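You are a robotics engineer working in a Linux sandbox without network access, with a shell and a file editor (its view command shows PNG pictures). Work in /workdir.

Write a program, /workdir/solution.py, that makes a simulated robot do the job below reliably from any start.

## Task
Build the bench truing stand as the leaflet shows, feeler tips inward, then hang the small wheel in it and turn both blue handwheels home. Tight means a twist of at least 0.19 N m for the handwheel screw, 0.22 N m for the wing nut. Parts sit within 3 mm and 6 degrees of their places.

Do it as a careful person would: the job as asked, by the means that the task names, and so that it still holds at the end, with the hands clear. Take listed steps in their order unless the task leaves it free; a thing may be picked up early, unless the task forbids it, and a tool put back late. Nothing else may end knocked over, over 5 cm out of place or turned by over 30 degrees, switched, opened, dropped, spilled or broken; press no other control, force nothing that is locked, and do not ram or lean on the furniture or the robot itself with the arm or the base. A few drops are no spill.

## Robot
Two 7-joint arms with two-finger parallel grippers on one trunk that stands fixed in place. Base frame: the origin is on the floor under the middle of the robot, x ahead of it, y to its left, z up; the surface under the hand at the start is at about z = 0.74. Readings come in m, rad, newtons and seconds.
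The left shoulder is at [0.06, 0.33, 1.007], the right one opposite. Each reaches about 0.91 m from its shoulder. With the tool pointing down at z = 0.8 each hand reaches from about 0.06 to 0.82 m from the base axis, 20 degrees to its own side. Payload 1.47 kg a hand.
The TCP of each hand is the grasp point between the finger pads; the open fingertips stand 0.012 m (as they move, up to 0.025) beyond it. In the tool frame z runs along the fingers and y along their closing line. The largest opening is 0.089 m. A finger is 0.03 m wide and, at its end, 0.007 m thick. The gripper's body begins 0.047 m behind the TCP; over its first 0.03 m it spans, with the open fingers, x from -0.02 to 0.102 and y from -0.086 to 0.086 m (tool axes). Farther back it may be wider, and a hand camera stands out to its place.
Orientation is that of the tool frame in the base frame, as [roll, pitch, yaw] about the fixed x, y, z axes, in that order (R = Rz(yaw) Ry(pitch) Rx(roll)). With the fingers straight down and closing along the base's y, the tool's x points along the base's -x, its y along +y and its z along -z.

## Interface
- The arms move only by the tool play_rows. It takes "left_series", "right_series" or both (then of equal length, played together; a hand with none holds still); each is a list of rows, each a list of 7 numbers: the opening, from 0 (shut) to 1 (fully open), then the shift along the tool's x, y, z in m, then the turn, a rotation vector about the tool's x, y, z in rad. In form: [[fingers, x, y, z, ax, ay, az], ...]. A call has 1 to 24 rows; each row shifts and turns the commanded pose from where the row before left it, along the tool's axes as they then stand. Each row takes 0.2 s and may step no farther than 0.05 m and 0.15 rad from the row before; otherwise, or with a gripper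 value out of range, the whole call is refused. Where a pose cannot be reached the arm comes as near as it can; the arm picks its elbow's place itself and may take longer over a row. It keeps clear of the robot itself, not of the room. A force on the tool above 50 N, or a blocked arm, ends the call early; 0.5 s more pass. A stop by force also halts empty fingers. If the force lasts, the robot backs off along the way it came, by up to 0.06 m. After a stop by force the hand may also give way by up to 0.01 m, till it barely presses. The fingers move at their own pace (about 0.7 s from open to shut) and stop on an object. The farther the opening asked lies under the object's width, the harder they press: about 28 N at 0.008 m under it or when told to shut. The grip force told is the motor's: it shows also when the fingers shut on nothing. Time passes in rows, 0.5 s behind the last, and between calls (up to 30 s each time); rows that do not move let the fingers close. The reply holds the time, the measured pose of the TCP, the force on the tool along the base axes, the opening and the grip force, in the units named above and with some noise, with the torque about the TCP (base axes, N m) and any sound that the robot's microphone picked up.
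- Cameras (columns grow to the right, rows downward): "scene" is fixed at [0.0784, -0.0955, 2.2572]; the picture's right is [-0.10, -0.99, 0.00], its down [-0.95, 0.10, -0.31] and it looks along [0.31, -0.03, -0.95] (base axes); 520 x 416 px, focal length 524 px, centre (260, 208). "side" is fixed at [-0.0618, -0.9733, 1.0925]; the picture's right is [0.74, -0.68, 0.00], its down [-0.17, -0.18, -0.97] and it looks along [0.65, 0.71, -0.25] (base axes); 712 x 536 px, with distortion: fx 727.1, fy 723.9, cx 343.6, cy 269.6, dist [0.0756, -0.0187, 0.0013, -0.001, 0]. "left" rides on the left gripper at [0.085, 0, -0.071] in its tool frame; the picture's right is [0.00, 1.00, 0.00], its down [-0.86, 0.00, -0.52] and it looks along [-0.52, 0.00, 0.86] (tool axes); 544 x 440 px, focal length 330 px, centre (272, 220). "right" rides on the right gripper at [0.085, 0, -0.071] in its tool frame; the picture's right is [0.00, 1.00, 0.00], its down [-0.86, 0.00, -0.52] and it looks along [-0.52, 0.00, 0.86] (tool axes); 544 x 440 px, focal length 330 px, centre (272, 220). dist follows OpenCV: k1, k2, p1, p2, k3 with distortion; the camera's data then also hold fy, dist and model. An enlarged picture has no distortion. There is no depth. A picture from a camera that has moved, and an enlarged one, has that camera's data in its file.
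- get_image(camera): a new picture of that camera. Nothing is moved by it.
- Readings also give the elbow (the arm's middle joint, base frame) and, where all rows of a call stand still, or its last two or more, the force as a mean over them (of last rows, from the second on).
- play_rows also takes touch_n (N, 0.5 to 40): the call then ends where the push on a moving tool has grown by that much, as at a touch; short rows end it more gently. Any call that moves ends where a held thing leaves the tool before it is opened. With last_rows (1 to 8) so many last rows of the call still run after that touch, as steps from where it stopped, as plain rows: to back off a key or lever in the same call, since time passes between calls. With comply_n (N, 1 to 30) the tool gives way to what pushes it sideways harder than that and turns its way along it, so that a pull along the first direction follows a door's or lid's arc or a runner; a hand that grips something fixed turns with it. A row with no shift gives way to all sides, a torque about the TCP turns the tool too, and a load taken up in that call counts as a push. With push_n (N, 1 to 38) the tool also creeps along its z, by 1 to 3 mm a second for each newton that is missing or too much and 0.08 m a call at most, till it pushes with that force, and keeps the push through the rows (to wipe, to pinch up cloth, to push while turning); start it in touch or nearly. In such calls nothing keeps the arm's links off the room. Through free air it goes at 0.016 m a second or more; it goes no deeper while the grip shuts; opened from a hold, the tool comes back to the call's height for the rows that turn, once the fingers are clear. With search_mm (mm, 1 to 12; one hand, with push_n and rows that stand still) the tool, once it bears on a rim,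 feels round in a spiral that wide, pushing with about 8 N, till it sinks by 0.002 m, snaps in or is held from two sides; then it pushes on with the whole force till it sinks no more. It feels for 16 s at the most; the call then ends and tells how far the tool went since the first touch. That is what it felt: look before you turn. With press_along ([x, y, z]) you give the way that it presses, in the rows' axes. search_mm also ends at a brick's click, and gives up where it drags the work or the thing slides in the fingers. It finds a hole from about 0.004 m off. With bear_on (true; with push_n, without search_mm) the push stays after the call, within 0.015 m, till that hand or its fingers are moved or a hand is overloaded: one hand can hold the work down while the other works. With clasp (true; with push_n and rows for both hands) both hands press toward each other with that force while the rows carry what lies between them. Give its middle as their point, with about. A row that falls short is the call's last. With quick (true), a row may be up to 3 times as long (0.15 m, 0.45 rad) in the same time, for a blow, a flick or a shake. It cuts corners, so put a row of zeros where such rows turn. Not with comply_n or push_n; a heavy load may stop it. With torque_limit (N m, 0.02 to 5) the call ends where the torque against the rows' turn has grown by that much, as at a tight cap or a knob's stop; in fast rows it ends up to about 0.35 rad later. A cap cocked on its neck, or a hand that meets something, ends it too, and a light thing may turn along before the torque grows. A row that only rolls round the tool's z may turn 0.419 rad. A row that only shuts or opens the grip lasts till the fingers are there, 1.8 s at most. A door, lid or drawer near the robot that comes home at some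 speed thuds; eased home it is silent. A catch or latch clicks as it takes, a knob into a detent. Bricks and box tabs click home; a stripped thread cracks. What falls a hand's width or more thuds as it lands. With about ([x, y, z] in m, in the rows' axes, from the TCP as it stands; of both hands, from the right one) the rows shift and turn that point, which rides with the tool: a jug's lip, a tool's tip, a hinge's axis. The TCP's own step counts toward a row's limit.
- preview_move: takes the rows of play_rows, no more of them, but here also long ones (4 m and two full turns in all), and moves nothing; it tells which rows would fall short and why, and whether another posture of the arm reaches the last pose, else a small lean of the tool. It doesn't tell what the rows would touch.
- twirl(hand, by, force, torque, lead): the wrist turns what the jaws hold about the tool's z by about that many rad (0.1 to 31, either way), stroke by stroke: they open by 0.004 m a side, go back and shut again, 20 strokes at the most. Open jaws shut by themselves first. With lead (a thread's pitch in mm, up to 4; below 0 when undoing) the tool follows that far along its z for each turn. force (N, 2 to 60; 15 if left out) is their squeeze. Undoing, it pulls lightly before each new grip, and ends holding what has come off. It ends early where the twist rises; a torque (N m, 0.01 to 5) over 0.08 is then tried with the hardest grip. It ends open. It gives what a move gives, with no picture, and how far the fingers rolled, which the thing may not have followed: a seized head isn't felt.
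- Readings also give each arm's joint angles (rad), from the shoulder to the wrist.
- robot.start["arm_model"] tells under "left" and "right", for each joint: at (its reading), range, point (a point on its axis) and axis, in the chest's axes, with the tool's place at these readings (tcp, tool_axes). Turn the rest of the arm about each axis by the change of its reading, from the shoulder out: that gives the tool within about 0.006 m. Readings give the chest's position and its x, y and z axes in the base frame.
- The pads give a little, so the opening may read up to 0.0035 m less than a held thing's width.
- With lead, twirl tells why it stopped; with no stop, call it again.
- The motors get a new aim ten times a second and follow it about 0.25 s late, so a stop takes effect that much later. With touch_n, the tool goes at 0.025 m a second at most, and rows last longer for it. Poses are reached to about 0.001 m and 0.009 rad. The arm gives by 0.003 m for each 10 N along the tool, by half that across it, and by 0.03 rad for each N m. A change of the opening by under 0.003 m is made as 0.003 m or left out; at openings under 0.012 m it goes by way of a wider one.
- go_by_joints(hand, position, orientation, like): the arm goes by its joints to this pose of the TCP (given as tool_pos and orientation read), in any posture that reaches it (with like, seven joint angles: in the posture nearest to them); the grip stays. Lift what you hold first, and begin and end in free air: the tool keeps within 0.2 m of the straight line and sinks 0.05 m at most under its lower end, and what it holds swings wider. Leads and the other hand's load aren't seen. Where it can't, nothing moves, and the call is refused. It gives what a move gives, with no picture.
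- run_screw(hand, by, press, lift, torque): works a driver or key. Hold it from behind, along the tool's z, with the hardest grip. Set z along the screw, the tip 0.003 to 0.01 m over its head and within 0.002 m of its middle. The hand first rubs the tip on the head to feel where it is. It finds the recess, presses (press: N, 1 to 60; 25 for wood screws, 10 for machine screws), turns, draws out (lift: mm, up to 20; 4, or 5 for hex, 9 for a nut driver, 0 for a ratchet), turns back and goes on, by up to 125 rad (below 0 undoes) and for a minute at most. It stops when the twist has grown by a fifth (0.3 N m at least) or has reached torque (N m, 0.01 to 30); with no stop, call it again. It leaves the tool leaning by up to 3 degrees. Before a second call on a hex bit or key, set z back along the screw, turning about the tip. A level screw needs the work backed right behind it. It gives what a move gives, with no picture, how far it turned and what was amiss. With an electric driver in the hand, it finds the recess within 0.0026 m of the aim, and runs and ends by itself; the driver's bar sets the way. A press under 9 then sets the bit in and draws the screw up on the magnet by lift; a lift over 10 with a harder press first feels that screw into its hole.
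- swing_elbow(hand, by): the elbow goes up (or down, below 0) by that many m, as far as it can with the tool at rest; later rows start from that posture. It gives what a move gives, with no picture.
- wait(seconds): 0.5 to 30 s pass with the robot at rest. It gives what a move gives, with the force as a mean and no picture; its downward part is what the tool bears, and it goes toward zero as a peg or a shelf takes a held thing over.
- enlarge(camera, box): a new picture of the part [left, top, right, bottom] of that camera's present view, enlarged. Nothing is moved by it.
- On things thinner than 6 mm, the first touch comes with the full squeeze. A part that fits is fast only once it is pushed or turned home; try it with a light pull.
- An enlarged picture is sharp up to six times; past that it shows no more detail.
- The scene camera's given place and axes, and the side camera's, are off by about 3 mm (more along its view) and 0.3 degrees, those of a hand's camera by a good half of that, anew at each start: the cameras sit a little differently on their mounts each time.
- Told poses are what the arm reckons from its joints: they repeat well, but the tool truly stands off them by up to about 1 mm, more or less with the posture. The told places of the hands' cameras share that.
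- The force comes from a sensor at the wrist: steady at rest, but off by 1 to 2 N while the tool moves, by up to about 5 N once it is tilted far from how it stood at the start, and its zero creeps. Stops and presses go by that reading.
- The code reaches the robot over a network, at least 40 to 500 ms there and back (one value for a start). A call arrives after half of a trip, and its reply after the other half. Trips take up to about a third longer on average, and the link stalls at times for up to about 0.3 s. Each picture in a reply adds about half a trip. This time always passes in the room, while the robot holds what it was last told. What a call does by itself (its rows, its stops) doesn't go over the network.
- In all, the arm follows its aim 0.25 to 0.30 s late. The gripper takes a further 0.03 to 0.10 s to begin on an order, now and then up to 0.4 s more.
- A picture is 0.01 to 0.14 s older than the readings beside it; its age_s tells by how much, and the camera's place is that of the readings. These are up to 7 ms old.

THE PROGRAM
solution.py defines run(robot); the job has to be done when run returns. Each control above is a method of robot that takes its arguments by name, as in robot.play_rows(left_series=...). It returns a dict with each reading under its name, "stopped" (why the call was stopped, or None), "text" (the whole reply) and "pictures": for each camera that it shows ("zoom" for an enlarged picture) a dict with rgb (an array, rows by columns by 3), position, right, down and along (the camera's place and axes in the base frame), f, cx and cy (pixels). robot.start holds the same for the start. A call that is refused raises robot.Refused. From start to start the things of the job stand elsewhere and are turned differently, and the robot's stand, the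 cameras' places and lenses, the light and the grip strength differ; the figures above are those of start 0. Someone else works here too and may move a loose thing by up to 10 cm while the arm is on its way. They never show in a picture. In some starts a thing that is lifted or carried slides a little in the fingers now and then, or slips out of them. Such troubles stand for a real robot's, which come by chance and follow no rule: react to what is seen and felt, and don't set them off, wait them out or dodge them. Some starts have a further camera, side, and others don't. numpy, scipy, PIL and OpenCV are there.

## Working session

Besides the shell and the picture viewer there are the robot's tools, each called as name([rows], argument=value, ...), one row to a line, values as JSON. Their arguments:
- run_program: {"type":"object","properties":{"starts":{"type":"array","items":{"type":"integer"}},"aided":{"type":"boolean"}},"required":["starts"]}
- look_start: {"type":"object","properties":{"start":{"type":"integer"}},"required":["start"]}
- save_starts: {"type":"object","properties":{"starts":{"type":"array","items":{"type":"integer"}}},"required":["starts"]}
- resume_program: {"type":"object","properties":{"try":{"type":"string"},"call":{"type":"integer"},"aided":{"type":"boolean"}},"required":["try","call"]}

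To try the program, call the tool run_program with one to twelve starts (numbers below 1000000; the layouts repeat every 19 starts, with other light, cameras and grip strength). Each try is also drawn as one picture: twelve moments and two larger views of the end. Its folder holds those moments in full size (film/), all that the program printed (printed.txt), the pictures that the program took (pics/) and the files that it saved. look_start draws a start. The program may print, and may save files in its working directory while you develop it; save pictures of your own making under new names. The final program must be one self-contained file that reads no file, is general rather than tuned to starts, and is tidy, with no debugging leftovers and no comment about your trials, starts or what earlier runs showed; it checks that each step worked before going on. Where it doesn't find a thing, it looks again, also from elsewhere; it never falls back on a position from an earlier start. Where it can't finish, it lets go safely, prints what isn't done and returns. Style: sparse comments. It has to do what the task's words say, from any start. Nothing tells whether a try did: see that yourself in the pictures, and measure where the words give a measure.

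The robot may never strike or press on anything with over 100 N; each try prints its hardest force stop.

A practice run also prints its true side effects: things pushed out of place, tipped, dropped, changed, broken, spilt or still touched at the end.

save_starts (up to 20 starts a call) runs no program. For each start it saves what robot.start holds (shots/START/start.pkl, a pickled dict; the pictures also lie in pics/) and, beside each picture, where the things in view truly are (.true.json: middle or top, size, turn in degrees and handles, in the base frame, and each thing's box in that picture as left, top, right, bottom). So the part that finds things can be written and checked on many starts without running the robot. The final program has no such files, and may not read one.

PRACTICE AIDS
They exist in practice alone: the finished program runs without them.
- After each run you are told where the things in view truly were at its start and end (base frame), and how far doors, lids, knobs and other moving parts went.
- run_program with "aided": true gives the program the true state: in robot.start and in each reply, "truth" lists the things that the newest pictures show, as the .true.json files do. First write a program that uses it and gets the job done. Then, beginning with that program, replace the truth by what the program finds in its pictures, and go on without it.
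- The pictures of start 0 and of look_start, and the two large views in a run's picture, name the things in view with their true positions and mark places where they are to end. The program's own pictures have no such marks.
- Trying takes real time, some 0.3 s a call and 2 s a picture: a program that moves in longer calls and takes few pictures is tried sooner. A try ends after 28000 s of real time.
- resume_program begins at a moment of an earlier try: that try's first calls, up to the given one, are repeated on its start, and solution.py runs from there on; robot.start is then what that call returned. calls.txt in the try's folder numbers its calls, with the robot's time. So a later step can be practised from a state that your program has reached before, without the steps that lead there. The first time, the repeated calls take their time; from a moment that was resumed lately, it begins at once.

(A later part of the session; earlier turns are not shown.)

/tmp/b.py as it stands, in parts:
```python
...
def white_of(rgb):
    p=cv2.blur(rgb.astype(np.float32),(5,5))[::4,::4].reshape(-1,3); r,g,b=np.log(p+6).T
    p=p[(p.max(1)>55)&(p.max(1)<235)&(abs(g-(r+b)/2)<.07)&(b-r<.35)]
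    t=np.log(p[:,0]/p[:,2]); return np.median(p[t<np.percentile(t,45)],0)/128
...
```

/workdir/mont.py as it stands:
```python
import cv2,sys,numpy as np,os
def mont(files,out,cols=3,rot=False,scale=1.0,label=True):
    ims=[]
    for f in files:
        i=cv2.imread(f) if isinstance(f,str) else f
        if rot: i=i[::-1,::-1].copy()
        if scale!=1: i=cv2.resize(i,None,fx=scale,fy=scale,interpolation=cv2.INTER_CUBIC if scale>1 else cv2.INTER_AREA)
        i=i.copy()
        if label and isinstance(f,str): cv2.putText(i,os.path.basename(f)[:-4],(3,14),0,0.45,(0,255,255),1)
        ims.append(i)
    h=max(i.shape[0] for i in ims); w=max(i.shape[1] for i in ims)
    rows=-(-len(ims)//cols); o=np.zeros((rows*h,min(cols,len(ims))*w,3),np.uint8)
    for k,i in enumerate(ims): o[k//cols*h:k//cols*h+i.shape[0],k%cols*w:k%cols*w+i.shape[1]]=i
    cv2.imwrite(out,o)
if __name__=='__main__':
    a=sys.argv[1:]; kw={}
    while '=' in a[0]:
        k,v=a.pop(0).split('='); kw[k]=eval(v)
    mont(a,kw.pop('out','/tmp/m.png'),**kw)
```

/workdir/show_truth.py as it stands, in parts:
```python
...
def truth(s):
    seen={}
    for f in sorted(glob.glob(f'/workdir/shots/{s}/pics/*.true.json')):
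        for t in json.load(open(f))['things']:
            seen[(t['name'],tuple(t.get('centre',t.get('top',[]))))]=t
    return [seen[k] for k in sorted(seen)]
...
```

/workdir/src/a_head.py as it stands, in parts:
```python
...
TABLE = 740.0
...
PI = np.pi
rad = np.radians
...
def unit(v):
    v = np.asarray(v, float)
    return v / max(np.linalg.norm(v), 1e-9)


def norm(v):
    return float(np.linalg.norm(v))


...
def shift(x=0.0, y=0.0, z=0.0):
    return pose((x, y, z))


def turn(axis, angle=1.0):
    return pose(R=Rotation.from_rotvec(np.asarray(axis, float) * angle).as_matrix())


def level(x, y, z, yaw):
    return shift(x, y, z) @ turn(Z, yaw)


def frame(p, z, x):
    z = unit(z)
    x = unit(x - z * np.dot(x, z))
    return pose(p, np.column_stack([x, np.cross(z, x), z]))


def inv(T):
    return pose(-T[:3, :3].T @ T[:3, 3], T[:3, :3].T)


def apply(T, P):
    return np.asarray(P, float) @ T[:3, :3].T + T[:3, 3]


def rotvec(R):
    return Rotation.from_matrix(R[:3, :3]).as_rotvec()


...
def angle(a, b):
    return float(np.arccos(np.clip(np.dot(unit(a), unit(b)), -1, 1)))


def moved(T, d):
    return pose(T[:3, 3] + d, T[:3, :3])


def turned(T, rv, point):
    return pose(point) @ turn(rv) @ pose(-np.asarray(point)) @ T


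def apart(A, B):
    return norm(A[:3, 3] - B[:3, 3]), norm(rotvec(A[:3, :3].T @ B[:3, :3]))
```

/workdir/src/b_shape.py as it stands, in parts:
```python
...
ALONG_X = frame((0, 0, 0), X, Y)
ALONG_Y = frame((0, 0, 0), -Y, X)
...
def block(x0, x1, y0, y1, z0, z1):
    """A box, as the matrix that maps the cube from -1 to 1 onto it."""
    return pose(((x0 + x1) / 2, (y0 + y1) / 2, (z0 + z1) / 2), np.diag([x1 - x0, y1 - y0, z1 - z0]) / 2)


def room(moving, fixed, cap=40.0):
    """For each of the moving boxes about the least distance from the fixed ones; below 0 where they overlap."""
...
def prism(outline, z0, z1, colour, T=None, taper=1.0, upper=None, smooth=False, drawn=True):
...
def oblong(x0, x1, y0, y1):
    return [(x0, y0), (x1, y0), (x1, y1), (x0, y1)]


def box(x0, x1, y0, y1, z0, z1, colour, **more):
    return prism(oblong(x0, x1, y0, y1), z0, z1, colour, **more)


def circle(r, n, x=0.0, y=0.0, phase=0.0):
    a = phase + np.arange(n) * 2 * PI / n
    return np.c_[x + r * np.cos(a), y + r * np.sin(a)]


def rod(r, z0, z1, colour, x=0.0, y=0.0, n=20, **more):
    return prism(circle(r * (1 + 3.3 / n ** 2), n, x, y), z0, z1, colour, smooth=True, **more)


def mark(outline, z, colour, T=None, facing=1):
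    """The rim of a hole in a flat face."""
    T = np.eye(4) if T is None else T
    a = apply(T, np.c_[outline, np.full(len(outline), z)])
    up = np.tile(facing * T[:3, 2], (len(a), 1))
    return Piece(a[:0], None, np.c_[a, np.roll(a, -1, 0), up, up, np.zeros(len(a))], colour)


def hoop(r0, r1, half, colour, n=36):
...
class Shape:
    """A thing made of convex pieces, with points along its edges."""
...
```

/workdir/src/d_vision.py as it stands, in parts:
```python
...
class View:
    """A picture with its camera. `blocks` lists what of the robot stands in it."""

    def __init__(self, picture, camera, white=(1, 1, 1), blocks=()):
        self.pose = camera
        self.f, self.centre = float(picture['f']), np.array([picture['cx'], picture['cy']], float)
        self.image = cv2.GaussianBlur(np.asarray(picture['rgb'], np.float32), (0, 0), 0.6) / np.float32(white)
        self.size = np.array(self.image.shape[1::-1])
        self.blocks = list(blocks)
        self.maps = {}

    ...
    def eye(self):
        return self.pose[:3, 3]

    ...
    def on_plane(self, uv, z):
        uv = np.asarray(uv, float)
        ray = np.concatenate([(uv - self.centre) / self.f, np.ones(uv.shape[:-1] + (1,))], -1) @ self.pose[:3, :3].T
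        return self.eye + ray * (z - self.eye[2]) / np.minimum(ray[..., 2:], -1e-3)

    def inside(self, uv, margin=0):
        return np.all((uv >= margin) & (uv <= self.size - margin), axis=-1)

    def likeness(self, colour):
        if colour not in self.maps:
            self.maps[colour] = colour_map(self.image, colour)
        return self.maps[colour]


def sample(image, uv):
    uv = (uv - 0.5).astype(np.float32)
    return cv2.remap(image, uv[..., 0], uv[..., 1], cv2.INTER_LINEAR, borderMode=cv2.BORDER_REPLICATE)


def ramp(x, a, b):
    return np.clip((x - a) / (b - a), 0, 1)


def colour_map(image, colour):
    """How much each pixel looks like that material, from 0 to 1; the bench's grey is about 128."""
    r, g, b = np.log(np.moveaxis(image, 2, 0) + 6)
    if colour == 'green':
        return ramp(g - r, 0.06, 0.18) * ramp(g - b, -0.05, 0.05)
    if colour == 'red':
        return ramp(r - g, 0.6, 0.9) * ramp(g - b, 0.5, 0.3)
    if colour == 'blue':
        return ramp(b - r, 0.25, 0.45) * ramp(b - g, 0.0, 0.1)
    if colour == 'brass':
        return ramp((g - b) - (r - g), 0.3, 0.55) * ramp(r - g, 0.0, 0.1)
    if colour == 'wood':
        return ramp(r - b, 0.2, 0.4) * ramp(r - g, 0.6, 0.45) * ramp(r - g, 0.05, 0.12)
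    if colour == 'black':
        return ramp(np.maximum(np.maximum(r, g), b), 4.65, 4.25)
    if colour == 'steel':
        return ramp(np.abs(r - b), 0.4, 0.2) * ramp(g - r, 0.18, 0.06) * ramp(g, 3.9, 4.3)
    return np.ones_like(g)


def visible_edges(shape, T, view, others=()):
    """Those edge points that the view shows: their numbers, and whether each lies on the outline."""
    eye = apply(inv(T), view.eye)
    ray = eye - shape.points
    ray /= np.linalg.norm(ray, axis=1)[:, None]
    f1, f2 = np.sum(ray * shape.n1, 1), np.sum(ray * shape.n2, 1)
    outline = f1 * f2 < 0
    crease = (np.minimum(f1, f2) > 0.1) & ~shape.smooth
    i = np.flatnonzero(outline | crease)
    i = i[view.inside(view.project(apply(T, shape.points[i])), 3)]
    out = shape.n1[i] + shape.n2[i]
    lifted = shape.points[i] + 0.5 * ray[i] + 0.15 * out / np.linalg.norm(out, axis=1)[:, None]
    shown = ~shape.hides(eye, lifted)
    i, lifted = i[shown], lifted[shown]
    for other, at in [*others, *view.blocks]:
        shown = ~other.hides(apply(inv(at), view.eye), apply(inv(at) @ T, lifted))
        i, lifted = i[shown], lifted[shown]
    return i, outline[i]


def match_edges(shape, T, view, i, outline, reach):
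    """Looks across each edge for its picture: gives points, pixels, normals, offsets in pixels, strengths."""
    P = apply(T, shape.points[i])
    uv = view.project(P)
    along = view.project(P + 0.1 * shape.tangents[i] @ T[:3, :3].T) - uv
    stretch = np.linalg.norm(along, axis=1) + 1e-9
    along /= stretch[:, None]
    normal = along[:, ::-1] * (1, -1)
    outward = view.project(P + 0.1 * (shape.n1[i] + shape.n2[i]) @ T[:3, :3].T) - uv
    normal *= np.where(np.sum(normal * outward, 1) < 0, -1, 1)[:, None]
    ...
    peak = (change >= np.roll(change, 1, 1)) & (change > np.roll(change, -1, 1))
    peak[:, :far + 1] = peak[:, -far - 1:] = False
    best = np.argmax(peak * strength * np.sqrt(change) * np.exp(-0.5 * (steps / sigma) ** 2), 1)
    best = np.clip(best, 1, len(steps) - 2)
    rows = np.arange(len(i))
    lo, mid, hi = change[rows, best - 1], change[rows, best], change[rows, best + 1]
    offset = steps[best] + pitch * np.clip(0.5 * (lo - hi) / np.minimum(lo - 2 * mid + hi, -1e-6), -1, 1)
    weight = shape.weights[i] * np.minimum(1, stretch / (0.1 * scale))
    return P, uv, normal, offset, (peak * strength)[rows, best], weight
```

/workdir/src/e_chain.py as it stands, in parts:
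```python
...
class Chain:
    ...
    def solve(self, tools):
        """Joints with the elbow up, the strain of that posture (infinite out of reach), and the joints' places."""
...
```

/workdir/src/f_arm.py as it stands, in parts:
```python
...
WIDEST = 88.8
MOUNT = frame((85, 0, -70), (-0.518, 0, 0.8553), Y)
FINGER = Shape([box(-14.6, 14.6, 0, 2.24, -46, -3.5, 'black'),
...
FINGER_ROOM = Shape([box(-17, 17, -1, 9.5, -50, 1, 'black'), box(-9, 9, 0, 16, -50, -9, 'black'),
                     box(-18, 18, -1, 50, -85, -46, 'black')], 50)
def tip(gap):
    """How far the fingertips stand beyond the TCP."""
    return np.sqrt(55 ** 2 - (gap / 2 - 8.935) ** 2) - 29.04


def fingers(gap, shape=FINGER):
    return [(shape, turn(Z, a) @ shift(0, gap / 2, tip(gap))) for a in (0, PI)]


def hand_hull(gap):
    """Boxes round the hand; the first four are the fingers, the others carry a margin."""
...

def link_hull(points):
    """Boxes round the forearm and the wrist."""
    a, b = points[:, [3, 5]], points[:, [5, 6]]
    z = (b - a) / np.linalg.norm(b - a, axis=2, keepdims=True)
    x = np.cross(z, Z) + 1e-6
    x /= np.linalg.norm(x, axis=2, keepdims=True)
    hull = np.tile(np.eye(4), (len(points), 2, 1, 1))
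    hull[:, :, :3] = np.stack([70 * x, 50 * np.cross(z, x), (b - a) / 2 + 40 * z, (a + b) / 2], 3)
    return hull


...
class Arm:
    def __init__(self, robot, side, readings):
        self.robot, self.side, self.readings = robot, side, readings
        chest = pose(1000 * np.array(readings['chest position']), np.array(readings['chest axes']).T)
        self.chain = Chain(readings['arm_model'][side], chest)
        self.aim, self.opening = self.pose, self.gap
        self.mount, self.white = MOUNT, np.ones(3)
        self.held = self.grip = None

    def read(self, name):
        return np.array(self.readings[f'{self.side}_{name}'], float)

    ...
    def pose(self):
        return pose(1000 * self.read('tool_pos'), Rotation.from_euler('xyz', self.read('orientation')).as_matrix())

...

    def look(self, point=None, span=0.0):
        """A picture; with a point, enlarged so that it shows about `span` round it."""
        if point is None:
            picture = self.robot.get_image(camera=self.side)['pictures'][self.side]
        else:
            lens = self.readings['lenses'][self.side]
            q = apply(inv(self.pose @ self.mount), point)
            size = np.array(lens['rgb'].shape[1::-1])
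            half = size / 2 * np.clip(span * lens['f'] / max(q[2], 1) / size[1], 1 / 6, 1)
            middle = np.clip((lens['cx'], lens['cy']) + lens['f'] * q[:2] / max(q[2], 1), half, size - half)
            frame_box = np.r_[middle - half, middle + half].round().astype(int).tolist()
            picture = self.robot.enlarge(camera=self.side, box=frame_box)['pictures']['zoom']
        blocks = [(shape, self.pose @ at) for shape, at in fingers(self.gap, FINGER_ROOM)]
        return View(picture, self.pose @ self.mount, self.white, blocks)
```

View /tmp/m.png

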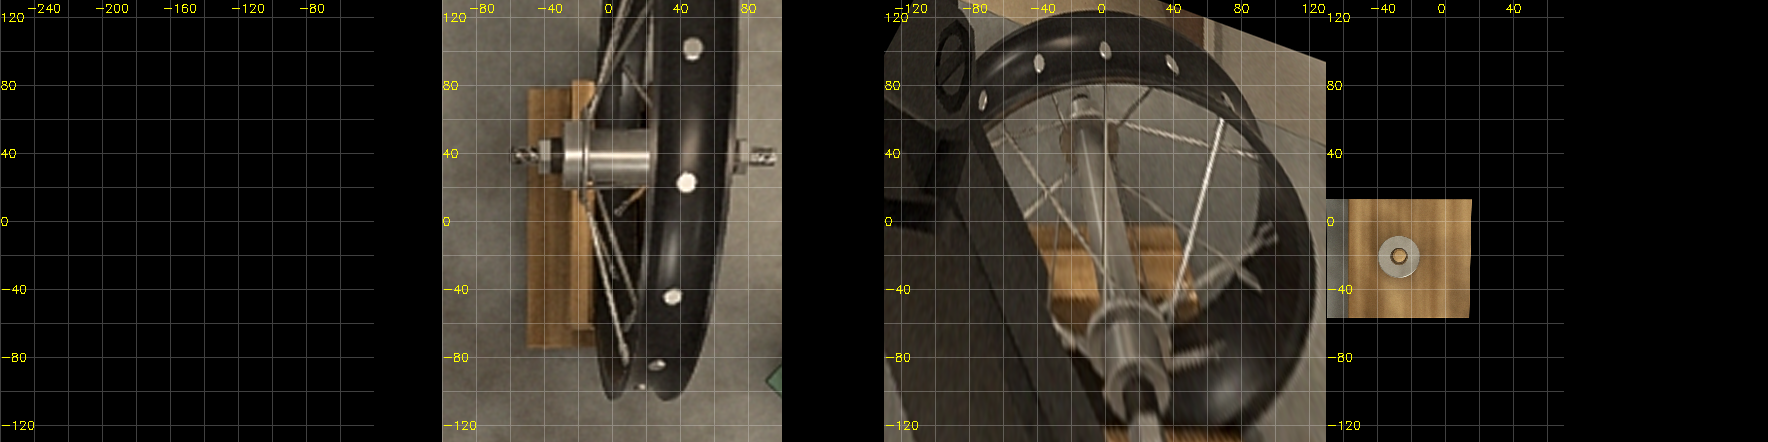

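```bash
cd /workdir; python3 - <<'E'
s=open('src/f_arm.py').read()
a=s.index("WIDEST"); b=s.index("def link_hull")
hand=s[a:b].rstrip()+"\n"
open('src/c_hand.py','w').write("# ---------------------------------------------------------------- the hand\n\n"+hand)
open('src/f_arm.py','w').write(s[:a]+s[b:])
E
cat > src/c_parts.py <<'E'
# ---------------------------------------------------------------- the parts

class Kind:
    """A sort of thing: its shape, how it can lie, which turns leave it alike, and how it can be held."""

    def __init__(self, name, pieces, step, ups=(Z,), twins=(np.eye(4),), grips=(), centre=None, hull=None):
        self.name, self.shape, self.twins = name, Shape(pieces, step), np.array(twins)
        self.hull = np.array([p.hull for p in self.shape.solids] if hull is None else hull)
        self.centre = self.shape.middle if centre is None else np.array(centre, float)
        self.rests = [self.resting(up) for up in ups]
        self.grips = [g for g in grips if room(g.pose @ hand_hull(g.width)[6:], self.hull).min() > 0]

    def resting(self, up):
        """Its pose on the plane z = 0, with that direction of its own upward."""
        T = inv(frame(self.shape.middle, up, X if abs(unit(up)[0]) < 0.7 else Z))
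        return moved(T, -apply(T, self.shape.corners)[:, 2].min() * Z)


class Grip:
    """The tool's pose in the frame of a thing. Only one that `mounts` it suits its place on the stand."""

    def __init__(self, at, width, cost, mounts, slack):
        self.pose, self.width, self.cost, self.mounts, self.slack = at, width, cost, mounts, slack


def grips(point, closing, down, width, depth, pitches=(0,), leans=(0,), cost=0.0, mounts=True, slack=14.0):
    """Grips whose fingertips reach `depth` past the point."""
    out = []
    for pitch, lean, y in itertools.product(pitches, leans, (closing, -closing)):
        z = apply(turn(closing, rad(pitch)), down)
        at = frame(point, z, np.cross(y, z)) @ turn(X, rad(lean)) @ shift(0, 0, depth - tip(width))
        out.append(Grip(at, width, cost + abs(lean) / 5, mounts, slack))
    return out


def tilted(a, b, degrees):
    return a * np.cos(rad(degrees)) + b * np.sin(rad(degrees))


def spins(n):
    return [turn(Z, 2 * PI * k / n) for k in range(n)]


STUDS = ((-150, 60), (150, 60), (0, -80))
PLATE = 25.0

BASE = Kind('base', [
    box(-180, 180, 30, 90, 20, PLATE, 'green'), box(-25, 25, -100, 30, 20, PLATE, 'green'),
    box(-50, 50, -15, 15, 20, PLATE, 'green'), box(-189.5, 189.5, -109.5, 109.5, 0, 20, 'wood'),
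    *(rod(4, PLATE, 44.5, 'steel', x, y, 10) for x, y in STUDS),
    *(rod(4, PLATE, 36.5, 'any', x, y, 10) for x, y in ((-105, 60), (105, 60), (0, -40)))], 8)

LEAN = shift(0, 0, 1) @ turn(Y, rad(31))
LEAFLET = Kind('leaflet', [box(0, 2, -210, 210, 0, 308, 'paper', T=LEAN)], 15,
               hull=[LEAN @ block(-4, 90, -214, 214, 0, 312), block(60, 200, -214, 214, 0, 100)])

TRAY = Kind('tray', [
    box(-110, 110, -57.5, 57.5, 0, 10, 'wood'),
    *(rod(11, 10, 28, 'wood', -88.5, y, 8, drawn=False) for y in (-28, 28)),
    *(rod(3.5, 10, 21, 'wood', x, y, 6, drawn=False) for x in (-24.5, 30.5, 85.5) for y in (-28, 28))], 8)

CRADLE = Kind('cradle', [box(-30, 62, -30, 30, 0, 4, 'wood'), box(10, 57, -21, 21, 4, 36, 'wood')], 8)

CHOCK = Kind('chock', [box(-76, 76, -51, 51, 0, 10, 'wood'), box(-70, 70, -27, 27, 10, 43, 'wood')], 8)

UPRIGHT = Kind('upright', [
    box(-88, 22, -20, 20, 0, 5.7, 'green'), box(-73.6, -68.5, -12.9, 12.9, 5.7, 137.5, 'green'),
    prism(circle(14.4, 6, 0, 150), -80, -62.4, 'green', ALONG_X), box(-103, -97.2, -17.8, 17.8, 118, 145.4, 'green'),
    box(-102.9, -73.6, -12.7, 12.7, 112, 118, 'green'),
    *(box(-103, -97.2, s * 4.6, s * 17.8, 145.4, 151.8, 'green') for s in (1, -1)),
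    *(box(-103, -97.2, s * 4.6, s * 17.8, 151.8, 165.7, 'green', upper=oblong(-99.3, -97.1, s * 14, s * 18))
      for s in (1, -1)),
    *(mark(circle(4.55, 12, x), 5.7, 'green') for x in (0, -45)),
    mark(circle(7.1, 16, 0, 150), -62.4, 'green', ALONG_X)], 4,
    ups=(Z, Y, -Y, tilted(X, Z, 7), tilted(-X, -Z, 27)), centre=(-62, 0, 75),
    grips=grips((-82.7, 0, 145), X, -Z, 40.6, 17, (0, -15, 15, -30, 30, -45, 45, -60, 60))
    + grips((-71, 0, 85), Y, -Z, 25.8, 10, (-110, -90, -70, -55, 55, 70, 90, 110), cost=1, mounts=False))

BAR = Kind('gauge bar', [
    box(-13.9, 13.9, -16, 68, 0, 5.2, 'black'), box(-45.9, 45.9, 68, 91.6, 0, 5.2, 'black'),
    *(box(x - 9.6, x + 9.6, 70.4, 89.6, 5.2, 21.3, 'black') for x in (-35, 35)),
    *(mark(circle(7.6, 4, x, 80, PI / 4), 21.3, 'black') for x in (-35, 35)),
    *(mark(circle(4.65, 12, 0, y), 5.2, 'black') for y in (0, 40))], 3,
    ups=(Z, tilted(-Z, Y, 10)), centre=(0, 58, 5),
    grips=grips((0, 45, 5), X, -Z, 27.8, 4.2)
    + sum((grips((x, 80, 15), X, -Z, 19.2, 5, (0, -15, 15, -30, 30), cost=1) for x in (-35, 35)), []))

WASHER = Kind('washer', [rod(11.9, 0, 2, 'steel', n=28), mark(circle(5, 16), 2, 'steel')], 2, twins=spins(24),
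              grips=grips((0, 0, 1), Y, -Z, 24, 4, (0, 12), slack=12)
              + grips((0, 0, 1), Y, -Z, 24, 0.4, cost=2, slack=8))

WING = np.array([(7, 2.5), (12, 4.2), (19.8, 14.1), (18.9, 20.7), (13.1, 21.65), (6.1, 11)])
NUT = Kind('wing nut', [
    rod(7.8, 0, 11, 'brass'), mark(circle(4.7, 12), 0, 'brass', facing=-1), mark(circle(4.7, 12), 11, 'brass'),
    *(prism(WING * (s, 1), -1.57, 1.57, 'brass', ALONG_Y) for s in (1, -1))], 1.5,
    ups=(Y, tilted(Y, X, 15), tilted(Y, -X, 15), Z, tilted(Y, -Z, 32), -Z), twins=spins(2), centre=(0, 0, 8),
    grips=grips((0, 0, 17), Y, -Z, 3.1, 5, slack=11)
    + grips((0, 0, 20), X, -Y, 39.6, 6.8, leans=(0, -5, 5), mounts=False, slack=12)
    + grips((0, 0, 17), X, -Y, 39.6, 4.2, (-10, 10), mounts=False, slack=12))

FEELER = Kind('feeler', [
    box(-4.8, 4.8, -4.8, 4.8, 0, 69.6, 'red'), rod(3, 4.8, 14, 'steel', 0, 61, 10, T=ALONG_X),
    rod(3, 14, 18.5, 'steel', 0, 61, 10, T=ALONG_X, taper=0.3)], 2.5,
    ups=(Z, Y, -Y, X, tilted(-X, Z, 12)), centre=(0, 0, 35),
    grips=grips((0, 0, 60), Y, -Z, 10, 10, (0, -15, 15, -25, 25, -35, 35, -50, 50))
    + grips((0, 0, 40), X, -Z, 10, 4, (-90, 90), cost=1, mounts=False))

LOBES = circle(1, 42) * (26.4 + 1.58 * np.cos(np.arange(42) * PI / 3))[:, None]
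SCREW = Kind('handwheel', [
    prism(LOBES, -7, 7, 'blue', smooth=True), rod(8.9, 7, 9.2, 'blue', n=12), rod(6.6, 9.2, 47.5, 'any', n=16),
    rod(6.33, 47.5, 62, 'any', n=16), mark(circle(20, 24), -7, 'blue', facing=-1)], 3,
    ups=(tilted(X, -Z, 20), Z), twins=spins(14), centre=(0, 0, 18),
    grips=grips((0, 0, 0), Y, Z, 54, 8, (0, -25, 25, -35, 35, -50, 50, -70, 70, -90, 90)))

WHEEL = Kind('wheel', [
    *hoop(101.8, 107, 12.7, 'black'), *hoop(98.7, 102.5, 7.8, 'black'), rod(11, -26, 26, 'any', n=12),
    *(rod(14.5, z, z + 8.6, 'any', n=12) for z in (26, -34.6)), rod(7.5, -45.3, 45.3, 'any', n=8),
    rod(3.8, -57.7, 57.7, 'any', n=8)], 8,
    ups=(tilted(Z, X, 24),), twins=[a @ b for a in spins(18) for b in (np.eye(4), turn(X, PI))],
    hull=[*(T @ block(-104, 104, -28, 28, -13, 13) for T in spins(12)[:6]), block(-21, 21, -21, 21, -35, 35),
          block(-8, 8, -8, 8, -58, 58)],
    grips=grips((102, 0, 0), Z, -X, 25.4, 13, (0, -20, 20, -40, 40)))
E
cat > src/d_wfit.py <<'E'
def fit(parts, T, views, spread, others=(), reaches=(3, 2, 1.3, 0.9, 0.6), axes=None):
    """Moves the parts, as one body at T, till their edges lie on those of the pictures.

    `spread` tells how far it may plausibly shift along and turn about the axes of the pose `axes`.
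    Gives the pose and the share of its outline that the pictures bear out.
    """
    axes = pose(apply(T @ parts[0][1], parts[0][0].middle)) if axes is None else axes
    origin, R = axes[:3, 3], axes[:3, :3]
    trust, gone, seen, support = 1 / np.square(spread), np.zeros(6), {}, 0.0
    for turn_number, reach in enumerate(reaches):
        H, b, found, total = np.diag(trust), -trust * gone, 0.0, 8.0
        for (v, view), (k, (shape, offset)) in itertools.product(enumerate(views), enumerate(parts)):
            if turn_number % 3 == 0:
                rest = [(s, T @ at) for s, at in parts[:k] + parts[k + 1:]]
                seen[v, k] = visible_edges(shape, T @ offset, view, [*others, *rest])
            i, outline = seen[v, k]
            if len(i) < 4:
                continue
            P, normal, miss, strength, weight = match_edges(shape, T @ offset, view, i, outline, reach)
            scale = view.scale(P.mean(0))
            Q = (P - view.eye) @ view.pose[:3, :3]
            slope = view.f / Q[:, 2:] * np.c_[normal, -np.sum(normal * Q[:, :2], 1) / Q[:, 2]] @ view.pose[:3, :3].T
            J = np.c_[slope @ R, np.cross(P - origin, slope) @ R]
            sure = strength * weight / (1 + (miss / max(0.6 * reach * scale, 0.6)) ** 2) ** 2
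            sure /= 4 * max(0.5, 0.12 * scale) ** 2
            H, b = H + J.T @ (J * sure[:, None]), b + J.T @ (sure * miss)
            found += np.sum((strength * weight * outline)[np.abs(miss) < max(1.2, 0.6 * scale)])
            total += np.sum(weight * outline)
        step = np.linalg.solve(H, b)
        T = moved(turned(T, R @ step[3:], origin), R @ step[:3])
        origin, gone, support = origin + R @ step[:3], gone + step, found / total
    return T, support


def alone(kind):
    return [(kind.shape, np.eye(4))]


def silhouette(shape, T, project, size, colour=None):
    mask = np.zeros(size[::-1], np.uint8)
    for piece in shape.solids:
        if colour in (None, piece.colour):
            corners = np.clip(16 * (project(apply(T, piece.corners)) - 0.5), -1e5, 1e5).astype(np.int32)
            cv2.fillConvexPoly(mask, cv2.convexHull(corners), 1, shift=4)
    return mask


def open_part(view, others):
    """1 where the picture shows neither the fingers nor any of the other things."""
    mask = np.zeros(view.image.shape[:2], np.uint8)
    for shape, T in [*view.blocks, *others]:
        mask |= silhouette(shape, T, view.project, view.size)
    return 1 - cv2.dilate(mask, np.ones((3, 3), np.uint8))


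def blobs(kind, view, others, z):
    """Places at height z where the picture has a patch of this kind's colour."""
    mask = (view.likeness(kind.shape.colour) * open_part(view, others) > 0.5).astype(np.uint8)
    _, _, stats, middles = cv2.connectedComponentsWithStats(cv2.morphologyEx(mask, cv2.MORPH_CLOSE, np.ones((3, 3))))
    places = view.on_plane(middles[1:] + 0.5, z)
    shares = [area / (view.scale(p) * kind.shape.radius) ** 2 for area, p in zip(stats[1:, 4], places)]
    return [p for p, share in zip(places, shares) if 0.04 < share < 5]


def sweep(kind, view, seed, rests, span, others=(), yaws=None, keep=3):
    """Tries each rest at each yaw within `span` of the seed, on a level plane laid into the picture."""
    shape = kind.shape
    cell = float(np.clip(shape.radius / 22, 0.7, 5))
    height = seed[2] + apply(rests[0], shape.solids[0].corners)[:, 2].mean()
    margin = int(1.6 * shape.radius / cell) + 4
    reach = int(span / cell) + 1
    grid = seed[:2] + cell * np.stack(np.meshgrid(*[np.arange(-margin - reach, margin + reach + 1)] * 2), 2)
    P = np.dstack([grid, np.full(grid.shape[:2], height)])
    uv = view.project(P)
    valid = view.inside(uv, 2) * sample(open_part(view, others).astype(np.float32), uv)
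    blur = max(0.4 * cell * view.scale(seed), 0.3)
    flat = np.log(sample(cv2.GaussianBlur(view.image, (0, 0), blur), uv) + 25)
    slope = cv2.Sobel(flat, cv2.CV_32F, 1, 0) + 1j * cv2.Sobel(flat, cv2.CV_32F, 0, 1)
    grain = np.sum(slope ** 2, 2) / (np.sum(np.abs(slope) ** 2, 2) + 0.15)
    like = sample(cv2.GaussianBlur(view.likeness(shape.colour), (0, 0), blur), uv)
    field = (np.dstack([grain.real, grain.imag, like - 0.3]) * valid[..., None]).astype(np.float32)
    side = 2 * margin + 1

    def project(Q):
        return (view.on_plane(view.project(Q), height)[:, :2] - seed[:2]) / cell + margin + 0.5

    if yaws is None:
        period = 2 * PI / len(kind.twins) if len(kind.twins) == 2 else 2 * PI
        yaws = np.arange(0, period, max(rad(6), 4.5 * cell / shape.radius))
    found = []
    for number, rest in enumerate(rests):
        for yaw in yaws if len(kind.twins) < 3 or abs(rest[2, 2]) < 0.99 else (0,):
            T = level(*seed, yaw) @ rest
            mask = silhouette(shape, T, project, (side, side), shape.colour).astype(np.float32)
            soft = cv2.GaussianBlur(mask, (0, 0), 1.0)
            rim = cv2.Sobel(soft, cv2.CV_32F, 1, 0) + 1j * cv2.Sobel(soft, cv2.CV_32F, 0, 1)
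            rim = rim ** 2 / (np.abs(rim) + 1e-3) / (np.abs(rim).sum() + 1)
            halo = cv2.dilate(mask, np.ones((7, 7))) - mask
            fill = mask / (mask.sum() + 1) - 0.7 * halo / (halo.sum() + 1)
            template = np.dstack([rim.real, rim.imag, fill]).astype(np.float32)
            response = cv2.matchTemplate(field, template, cv2.TM_CCORR)
            for _ in range(keep if len(kind.twins) > 2 else 1):
                _, score, _, at = cv2.minMaxLoc(response)
                found.append((score - 0.01 * number, moved(T, cell * np.r_[np.array(at) - reach, 0])))
                cv2.circle(response, at, int(shape.radius / cell), -1, -1)
    best = []
    for score, T in sorted(found, key=lambda c: -c[0]):
        if all(apart(T, U)[0] > 0.5 * shape.radius or apart(T, U)[1] > 0.5 for _, U in best):
            best.append((score, T))
            if len(best) == keep:
                break
    return best
E
python3 - <<'E'
s=open('/workdir/src/d_vision.py').read()
s=s.replace("    return P, uv, normal, offset,","    return P, normal, offset,").replace("gives points, pixels, normals,","gives points, normals,")
s=s.replace("""    if colour == 'steel':""","""    if colour == 'paper':
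        return ramp(g, 4.95, 5.2) * ramp(r - b, 0.4, 0.25)
    if colour == 'steel':""")
s=s.replace("def visible_edges",'''def white_of(pictures):
    """The colour of the grey bench in these pictures, over 128."""
    pixels = np.vstack([cv2.blur(np.asarray(p['rgb'], np.float32), (5, 5))[::4, ::4].reshape(-1, 3) for p in pictures])
    r, g, b = np.log(pixels.T + 1)
    grey = (pixels.max(1) > 55) & (pixels.max(1) < 235) & (np.abs(g - (r + b) / 2) < 0.07) & (b - r < 0.35)
    if grey.sum() < 200:
        return np.ones(3)
    grey &= r - b <= np.percentile((r - b)[grey], 45)
    return np.median(pixels[grey], 0) / 128


def visible_edges''')
s=s.replace('''        self.image = cv2.GaussianBlur(np.asarray(picture['rgb'], np.float32), (0, 0), 0.6) / np.float32(white)
''','''        self.picture = picture
        self.image = cv2.GaussianBlur(np.asarray(picture['rgb'], np.float32), (0, 0), 0.6) / np.float32(white)
''')
open('/workdir/src/d_vision.py','w').write(s)
E
cat > dev/lib.py <<'E'
import sys,glob,pickle,json,time
sys.path.insert(0,'/workdir'); sys.path.insert(0,'/workdir/dev')
for f in sorted(glob.glob('/workdir/src/[a-z]_*.py')): exec(compile(open(f).read(),f,'exec'))
from mont import mont
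np.set_printoptions(precision=2,suppress=True,linewidth=170)
def tool_of(rd,h): return pose(1000*np.array(rd[h+'_tool_pos']),Rotation.from_euler('xyz',rd[h+'_orientation']).as_matrix())
def load_shots(run):
    run=glob.glob(f'/workdir/runs/{run}*')[0]
    S=pickle.load(open(run+'/shots.pkl','rb'))
    fs=[f for f in sorted(glob.glob(run+'/pics/*.png'),key=lambda f:int(f.split('/')[-1].split('_')[0])) if not f.split('/')[-1].startswith('000_')]
    fs=fs[len(fs)-len(S):] if len(fs)>=len(S) else fs
    for s,f in zip(S,fs): s['pic']['rgb']=cv2.imread(f)[:,:,::-1].copy(); s['file']=f
    return S
def view_of(s,mount=MOUNT,white=(1,1,1)):
    T=tool_of(s['rd'],s['cam']); gap=1000*s['rd'][s['cam']+'_finger_gap']
    v=View(s['pic'],T@mount,white,[(sh,T@at) for sh,at in fingers(gap,FINGER_ROOM)]); v.tool=T; v.gap=gap; return v
def overlay(view,items,others=(),k=1,gamma=0.8):
    im=(255*np.clip(view.image/255,0,1)**gamma).astype(np.uint8)[:,:,::-1]
    im=cv2.resize(im,None,fx=k,fy=k,interpolation=cv2.INTER_CUBIC)
    for sh,T in items:
        i,o=visible_edges(sh,T,view,[x for x in list(items)+list(others) if x[1] is not T])
        for (u,v),oo in zip(view.project(apply(T,sh.points[i])),o):
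            cv2.circle(im,(int((u*k-.5)*8),int((v*k-.5)*8)),7,(255,0,255) if oo else (255,255,0),-1,cv2.LINE_AA,3)
    return im
E
cat > /tmp/a.py <<'E'
exec(open('/workdir/dev/lib.py').read())
import copy
for run in ('007_start0','007_start1','007_start2','007_start3'):
  S=load_shots(run)
  for h in ('left','right'):
    ss=[s for s in S if s['cam']==h]; w=white_of([s['pic'] for s in ss])
    vs=[View(s['pic'],MOUNT,w) for s in ss]; gap=1000*ss[0]['rd'][h+'_finger_gap']
    t=time.time()
    T,sup=fit(fingers(gap),np.eye(4),vs,(1,1,1.5,.003,.003,.003),axes=MOUNT,reaches=(2,1.3,.8,.5,.3,.3))
    m=inv(T)@MOUNT; d=inv(MOUNT)@m
    told=pose(1000*np.array(ss[0]['pic']['position']),np.column_stack([ss[0]['pic'][k] for k in('right','down','along')]))
    print(run,h,w,gap,d[:3,3],np.degrees(rotvec(d)),round(sup,2),round(time.time()-t,2),(inv(tool_of(ss[0]['rd'],h))@told)[:3,3])
print([(k.name,len(k.grips),len(k.shape.points)) for k in (BASE,UPRIGHT,BAR,WASHER,NUT,FEELER,SCREW,WHEEL)])
E
python3 /tmp/a.py
```

```text
007_start0 left [0.96 0.93 0.83] 59.9 [-0.05 -1.16 -0.67] [ 0.1  -0.01  0.04] 0.62 0.1 [ 84.16  -0.05 -70.71]
007_start0 right [1.   0.99 0.89] 59.9 [0.21 0.06 1.42] [-0.   -0.02 -0.11] 0.61 0.1 [ 85.59   0.61 -70.09]
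007_start1 left [1.01 0.96 0.89] 60.0 [ 0.19  1.21 -0.93] [-0.04 -0.03 -0.04] 0.61 0.08 [ 85.16  -0.16 -69.74]
007_start1 right [1.01 0.98 0.94] 60.0 [-0.05 -0.78 -0.9 ] [ 0.04 -0.04  0.01] 0.61 0.12 [ 83.88   0.01 -70.37]
007_start2 left [1.06 1.02 0.94] 60.0 [-0.5  -0.23  1.19] [ 0.05 -0.03 -0.  ] 0.64 0.11 [ 84.5   -0.3  -70.17]
007_start2 right [1.1  1.03 0.94] 60.0 [ 0.38 -0.5  -2.31] [ 0.04  0.06 -0.02] 0.62 0.12 [ 84.22   0.68 -70.35]
007_start3 left [1.   0.93 0.8 ] 59.9 [0.07 0.79 0.62] [ 0.01 -0.    0.03] 0.64 0.11 [ 84.77  -0.4  -70.41]
007_start3 right [1.01 1.   0.91] 59.9 [ 0.72 -0.17 -0.42] [ 0.    0.07 -0.12] 0.63 0.12 [ 85.     0.02 -70.41]
[('base', 0, 857), ('upright', 31, 583), ('gauge bar', 22, 476), ('washer', 6, 100), ('wing nut', 12, 386), ('feeler', 22, 234), ('handwheel', 22, 738), ('wheel', 10, 680)]
```

```bash
cd /workdir; cat > /tmp/a.py <<'E'
exec(open('/workdir/dev/lib.py').read())
L=pickle.load(open('/workdir/runs/005_start0/log.pkl','rb'))
d=pickle.load(open('shots/0/start.pkl','rb'))
def told(c): return pose(1000*np.array(c['position']),np.column_stack([c[k] for k in('right','down','along')]))
for h in('left','right'):
    rows=[(d,d['pictures'][h])]+[(rd,c) for hh,rd,c in L if hh==h and c['f']<335]
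    A=[];b=[]
    for rd,c in rows:
        T=tool_of(rd,h); A.append(np.c_[T[:3,:3],np.eye(3)]); b.append(told(c)[:3,3]-T[:3,3])
        print(h,(told(c)-T@MOUNT)[:3,3],np.degrees(rotvec(inv(T@MOUNT)@told(c))))
    A=np.vstack(A);b=np.concatenate(b); x=np.linalg.lstsq(A,b,rcond=None)[0]; print(x,np.std(A@x-b))
E
python3 /tmp/a.py
```

```text
left [-0.7   0.39  0.  ] [ 0.    0.01 -0.09]
left [-0.44  0.29 -0.14] [ 0.08  0.09 -0.08]
left [-0.59  0.67 -0.07] [ 0.02 -0.04 -0.02]
left [-0.94  0.33 -0.23] [ 0.07  0.1  -0.04]
left [-0.67  0.56 -0.13] [ 0.07  0.02 -0.03]
left [-0.37  0.34 -0.31] [-0.01  0.06 -0.02]
left [-0.37  0.34 -0.31] [-0.01  0.06 -0.02]
left [-1.01  0.29 -0.23] [ 0.05  0.08 -0.04]
left [-0.53  0.37 -0.3 ] [-0.03  0.09 -0.06]
left [-1.04  0.59 -0.3 ] [-0.03  0.01  0.02]
left [-0.83  0.3  -0.34] [ 0.03 -0.   -0.07]
left [-0.74  0.57 -0.16] [-0.02  0.03 -0.06]
left [-0.59  0.35 -0.14] [-0.05  0.03  0.  ]
left [-0.69  0.35 -0.14] [-0.05  0.03  0.  ]
left [-0.59  0.35 -0.14] [-0.05  0.03  0.  ]
left [-0.59  0.35 -0.14] [-0.05  0.03  0.  ]
left [-0.69  0.35 -0.14] [-0.05  0.03  0.  ]
left [-0.69  0.35 -0.14] [-0.05  0.03  0.  ]
[ 84.98   0.07 -70.8   -0.72   0.27  -0.97] 0.11136321156590791
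right [ 0.51 -0.15  0.06] [-0.05 -0.01 -0.  ]
right [ 0.49 -0.65  0.17] [-0.05  0.01 -0.1 ]
right [ 0.46 -0.76 -0.11] [ 0.01  0.05 -0.08]
right [ 0.89 -0.56  0.02] [0.04 0.02 0.  ]
right [ 0.69 -0.61 -0.15] [-0.    0.07 -0.03]
right [ 0.63 -0.95 -0.  ] [ 0.04  0.03 -0.02]
right [ 0.52 -0.48 -0.11] [ 0.01  0.01 -0.09]
right [ 0.61 -0.8   0.05] [ 0.05  0.01 -0.08]
right [ 0.45 -0.37 -0.23] [ 0.07  0.01 -0.15]
right [ 0.87 -0.58  0.16] [ 0.09  0.01 -0.02]
right [ 0.42 -0.97  0.27] [ 0.13 -0.06 -0.09]
[ 85.08   0.01 -70.71   0.55  -0.57  -0.68] 0.15793775792341952
```

```bash
cd /workdir; python3 - <<'E'
s=open('src/c_hand.py').read()
s=s.replace("(85, 0, -70)","(85, 0, -71)").replace("- 29.04","- 30.04")
open('src/c_hand.py','w').write(s)
s=open('src/d_vision.py').read()
s=s.replace('''    def __init__(self, picture, camera, white=(1, 1, 1), blocks=()):
        self.pose = camera
''','''    def __init__(self, picture, camera, white, blocks=()):
        self.pose = camera
''').replace("        self.picture = picture\n","")
s=s.replace("def sample(",'''def camera_of(picture):
    axes = np.column_stack([picture['right'], picture['down'], picture['along']])
    return pose(1000 * np.asarray(picture['position']), Rotation.from_matrix(axes).as_matrix())


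def sample(''')
s=s.replace('''    def likeness(''','''    def shows(self, p, margin=0):
        return np.dot(p - self.eye, self.pose[:3, 2]) > 40 and self.inside(self.project(p), margin * self.scale(p))

    def likeness(''')
open('src/d_vision.py','w').write(s)
s=open('src/f_arm.py').read()
s=s.replace('''        self.aim, self.opening = self.pose, self.gap
        self.mount, self.white = MOUNT, np.ones(3)
''','''        self.lens, self.bias = robot.start['pictures'][side], np.zeros(3)
        self.bias = (camera_of(self.lens) - self.pose @ MOUNT)[:3, 3]
        self.aim, self.opening = self.pose, self.gap
        self.mount, self.white = MOUNT, np.ones(3)
''')
s=s.replace('''        return pose(1000 * self.read('tool_pos'), Rotation.from_euler('xyz', self.read('orientation')).as_matrix())''','''        R = Rotation.from_euler('xyz', self.read('orientation')).as_matrix()
        return pose(1000 * self.read('tool_pos') + self.bias, R)''')
a=s.index("    def look(")
s=s[:a]+'''    def picture(self):
        return self.robot.get_image(camera=self.side)['pictures'][self.side]

    def view(self, picture, gap):
        tool = camera_of(picture) @ inv(MOUNT)
        view = View(picture, tool @ self.mount, self.white, [(s, tool @ at) for s, at in fingers(gap, FINGER_ROOM)])
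        view.tool = tool
        return view

    def look(self, point=None, span=0.0):
        """A picture; with a point, enlarged so that it shows about `span` round it."""
        if point is None:
            return self.view(self.picture(), self.gap)
        q, lens = apply(inv(self.pose @ self.mount), point), self.lens
        size, scale = np.array(lens['rgb'].shape[1::-1]), lens['f'] / max(q[2], 1)
        half = size / 2 * np.clip(span * scale / size[1], 1 / 6, 1)
        middle = np.clip((lens['cx'], lens['cy']) + scale * q[:2], half, size - half)
        part = np.r_[middle - half, middle + half].round().astype(int).tolist()
        return self.view(self.robot.enlarge(camera=self.side, box=part)['pictures']['zoom'], self.gap)

    def calibrate(self, pictures, gap):
        """Takes the camera's colour cast from the bench, and its seat from where it sees the fingers."""
        self.white = white_of(pictures)
        views = [View(p, MOUNT, self.white) for p in pictures]
        T, support = fit(fingers(gap), np.eye(4), views, (1, 1, 1.5, 0.003, 0.003, 0.003), axes=MOUNT,
                         reaches=(2.5, 1.6, 1, 0.6, 0.4, 0.3, 0.3))
        if support > 0.3:
            self.mount = inv(T) @ MOUNT
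'''
open('src/f_arm.py','w').write(s)
s=open('src/c_parts.py').read()
s=s.replace('''twins=(np.eye(4),), grips=(), centre=None, hull=None):
        self.name, self.shape, self.twins = name, Shape(pieces, step), np.array(twins)''','''stored=None, twins=(np.eye(4),), grips=(), centre=None,
                 hull=None):
        self.name, self.shape, self.twins = name, Shape(pieces, step), np.array(twins)''')
s=s.replace('''        self.rests = [self.resting(up) for up in ups]
''','''        self.rests = [self.resting(up) for up in ups]
        if stored:
            self.rests.insert(0, moved(self.resting(stored[0]), stored[1] * Z))
''')
s=s.replace("2, twins=spins(24),\n","2, stored=(Z, 18),\n              twins=spins(24),\n")
s=s.replace("ups=(tilted(X, -Z, 20), Z), twins","ups=(tilted(X, -Z, 20), Z), stored=(X, 5.7), twins")
s=s.replace("ups=(tilted(Z, X, 24),), twins","ups=(tilted(Z, X, 24),), stored=(X, 10.5), twins")
open('src/c_parts.py','w').write(s)
s=open('dev/lib.py').read()
s=s.replace("T=tool_of(s['rd'],s['cam']); gap","T=camera_of(s['pic'])@inv(MOUNT); gap")
s+='''
def calibrated(S,n=6):
    cal={}
    for h in('left','right'):
        ss=[s for s in S[:n] if s['cam']==h]; w=white_of([s['pic'] for s in ss]); gap=1000*ss[0]['rd'][h+'_finger_gap']
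        T,sup=fit(fingers(gap),np.eye(4),[View(s['pic'],MOUNT,w) for s in ss],(1,1,1.5,.003,.003,.003),axes=MOUNT,reaches=(2.5,1.6,1,.6,.4,.3,.3))
        cal[h]=(inv(T)@MOUNT,w)
    return cal
def truth_of(start):
    from show_truth import truth
    return truth(start%19)
'''
open('dev/lib.py','w').write(s)
E
cat > src/g_bench.py <<'E'
# ---------------------------------------------------------------- what is on the bench

class Thing:
    def __init__(self, kind, T):
        self.kind, self.pose, self.seat = kind, T, None

    @property
    def centre(self):
        return apply(self.pose, self.kind.centre)

    @property
    def middle(self):
        return apply(self.pose, self.kind.shape.middle)


class Bench:
    """The things that have been seen, and how they are found in pictures."""

    def __init__(self):
        self.things = []

    def all(self, kind):
        return [t for t in self.things if t.kind is kind]

    def shapes(self, *but):
        return [(t.kind.shape, t.pose) for t in self.things if t not in but]

    def hull(self, *but):
        """Boxes round the things, the bench top, and the unseen space behind the farthest thing."""
        boxes = [t.pose @ t.kind.hull for t in self.things if t not in but]
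        back = max([t.middle[0] + max(60, 0.3 * t.kind.shape.radius) for t in self.things] + [730])
        back = max([back] + [t.middle[0] + 110 for t in self.all(LEAFLET)])
        return np.concatenate([*boxes, [block(150, 1500, -1500, 1500, 0, TABLE), block(back, 1500, -1500, 1500, 0, 2500)]])

    def ground(self, p, *but):
        """The height of the highest level face under a point."""
        boxes = self.hull(*but)
        tops = boxes[:, 2, 3] + np.abs(boxes[:, 2, :3]).sum(1)
        local = np.linalg.solve(boxes[:, :3, :3], (np.c_[np.tile(p[:2], (len(boxes), 1)), boxes[:, 2, 3]]
                                                   - boxes[:, :3, 3])[..., None])[..., 0]
        wide = np.linalg.norm(boxes[:, :2, :3], axis=1)
        under = (np.abs(local).max(1) < 1) & (tops < p[2]) & (np.sort(wide, 1)[:, 1] > 8)
        return tops[under].max(initial=TABLE)

    def rested(self, kind, T, *but):
        """The rest that is nearest to this pose, if one is near."""
        middle, best = apply(T, kind.shape.middle), (1.0, None)
        low = apply(T, kind.shape.corners)[:, 2].min()
        for rest, twin in itertools.product(kind.rests, kind.twins):
            up = (T @ twin)[:3, :3] @ rest[2, :3]
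            U = turned(T, unit(np.cross(up, Z)) * angle(up, Z), middle)
            for floor in (TABLE, self.ground(np.r_[middle[:2], low + 5], *but)):
                rise = floor + apply(rest, kind.shape.middle)[2] - middle[2]
                misfit = np.hypot(angle(up, Z) / 0.2, rise / 6)
                if misfit < best[0]:
                    best = misfit, moved(U, rise * Z)
        return best[1]

    def refine(self, kind, T, views, *but, loose=1.0, reaches=(4, 2.5, 1.5, 1, 0.7)):
        """Fits a guess to the pictures, lying flat on its support if they allow that."""
        middle, others = apply(T, kind.shape.middle), self.shapes(*but)
        views = [v for v in views if v.shows(middle, -0.6 * kind.shape.radius)]
        tilt = loose * min(0.2, 4 / kind.shape.radius)
        T, support = fit(alone(kind), T, views, (10, 10, 5 * loose, tilt, tilt, 0.3), others, reaches)
        U = self.rested(kind, T, *but)
        if U is not None:
            U, firm = fit(alone(kind), U, views, (5, 5, 0.1, 0.002, 0.002, 0.2), others, (1.5, 1, 0.7))
            if firm > support - 0.08:
                return U, firm
        return T, support

    def search(self, kind, views, *but, count=1, seeds=None, span=None, rests=None, yaws=None, least=0.4):
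        """Poses at which the pictures show things of this kind, apart from the known ones; the clearest first."""
        others, rests, radius = self.shapes(*but), rests or kind.rests, kind.shape.radius
        height = apply(rests[0], kind.shape.solids[0].corners)[:, 2].mean()
        guesses = []
        for view in views:
            for seed in blobs(kind, view, others, TABLE + height) if seeds is None else seeds:
                if 150 < seed[0] < 950 and abs(seed[1]) < 800 and view.shows(seed, -(span or 0)):
                    seed = np.r_[seed[:2], self.ground(np.r_[seed[:2], TABLE + 35], *but) if kind.grips else TABLE]
                    guesses += sweep(kind, view, seed, rests, span or 0.7 * radius + 6, others, yaws, count + 1)
        found = []
        for _, T in sorted(guesses, key=lambda c: -c[0])[:6 + 6 * count]:
            if any(apart(T, U)[0] < 0.3 * radius and support > 0.6 for support, U in found):
                continue
            first = max(4, radius / 15)
            T, support = self.refine(kind, T, views, *but, reaches=(first, first / 1.7, first / 2.7, 1.2, 0.8))
            found.append((support, T))
        best = []
        for support, T in sorted(found, key=lambda c: -c[0]):
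            middle = apply(T, kind.shape.middle)
            if support > least and all(norm(apply(U, kind.shape.middle) - middle) > 0.9 * radius for U in best):
                best.append(T)
                self.log.append((kind.name, round(support, 2)))
        return best[:count]

    log = []

    def add(self, kind, count, views, **how):
        missing = count - len(self.all(kind))
        if missing > 0:
            self.things += [Thing(kind, T) for T in self.search(kind, views, count=missing, **how)]

    def take_stock(self, views):
        self.add(BASE, 1, views)
        for base in self.all(BASE):
            self.add(LEAFLET, 1, views, seeds=[base.middle + (210, y, 0) for y in (-40, 40)], span=70,
                     yaws=rad(np.arange(-12, 13, 3)), least=0.25)
        for kind, count in ((UPRIGHT, 2), (WHEEL, 1), (SCREW, 2), (FEELER, 2)):
            self.add(kind, count, views, rests=kind.rests[:1])
        self.add(TRAY, 1, views, seeds=[t.middle + (90, 0, 0) for t in self.all(FEELER)[:1]], span=70)
        self.add(BAR, 1, views, rests=BAR.rests[:1])
        self.add(NUT, 3, views, rests=NUT.rests[:4])
        self.add(WASHER, 3, views, seeds=[t.middle for t in self.all(TRAY)], span=120, rests=[shift(0, 0, 8)])
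E
cat > dev/t_stock.py <<'E'
exec(open('/workdir/dev/lib.py').read())
NAMES={'base':'stand base','upright':'stand upright','gauge bar':'gauge bar','washer':'stud washer','wing nut':'wing nut','feeler':'rim feeler','handwheel':'handwheel screw','wheel':'small spoked wheel','leaflet':'leaflet','tray':'wing nut board'}
ims=[]
for run in sys.argv[1:]:
    S=load_shots(run); cal=calibrated(S); V=[view_of(s,*cal[s['cam']]) for s in S[:6]]
    B=Bench(); Bench.log=[]; t=time.time(); B.take_stock(V); tr=truth_of(int(run.split('start')[1]))
    print(run,'%.1fs'%(time.time()-t),' '.join('%s:%.2f'%(n[:5],s) for n,s in B.log))
    o=[]
    for t in B.things:
        c=[1000*np.array(x['centre']) for x in tr if x['name']==NAMES.get(t.kind.name)]
        if c: d=t.middle-min(c,key=lambda p:norm(p-t.middle)); o.append('%s(%.0f %.0f %.0f)'%(t.kind.name[:5],*d))
    print('   ',' '.join(o))
    ims=[overlay(v,B.shapes()) for v in V]
mont(ims,'/tmp/m.png',cols=3,scale=.85)
E
python3 dev/t_stock.py 007_start0 007_start1 007_start2 007_start3
```

```text
007_start0 36.3s base:0.52 leafl:0.60 uprig:0.51 uprig:0.51 handw:0.52 handw:0.40 gauge:0.77 wing :0.59 wing :0.53
    base(4 0 0) uprig(-1 0 -0) uprig(4 -0 -0) handw(1 -1 -0) handw(2 0 -0) gauge(5 -1 -4) wing (5 -1 -0) wing (4 0 -0)
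007_start1 28.0s base:0.69 leafl:0.60 uprig:0.48 uprig:0.46 handw:0.46 gauge:0.49 wing :0.40
    base(-0 -0 0) leafl(-20 -1 -2) uprig(-0 0 -0) uprig(1 1 -0) handw(-1 0 -0) gauge(1 0 -0) wing (0 -1 -0)
007_start2 31.5s base:0.78 leafl:0.87 uprig:0.61 uprig:0.57 gauge:0.74 wing :0.61 wing :0.60 wing :0.59 wing :0.42
    base(-0 0 0) uprig(0 0 -0) uprig(-0 -1 -0) gauge(-0 -1 -0) wing (-0 -1 -0) wing (-0 -1 -0) wing (-1 -2 -5)
007_start3 32.6s base:0.83 leafl:0.91 uprig:0.57 wheel:0.51 handw:0.50 feele:0.53 feele:0.41 tray:0.81 gauge:0.55 wing :0.56
    base(-0 -1 0) leafl(-18 1 4) uprig(0 -1 -0) wheel(-0 -0 -0) handw(1 -0 -0) feele(1 -0 -4) feele(0 1 -7) gauge(1 -1 -0) wing (2 -1 -0)
```

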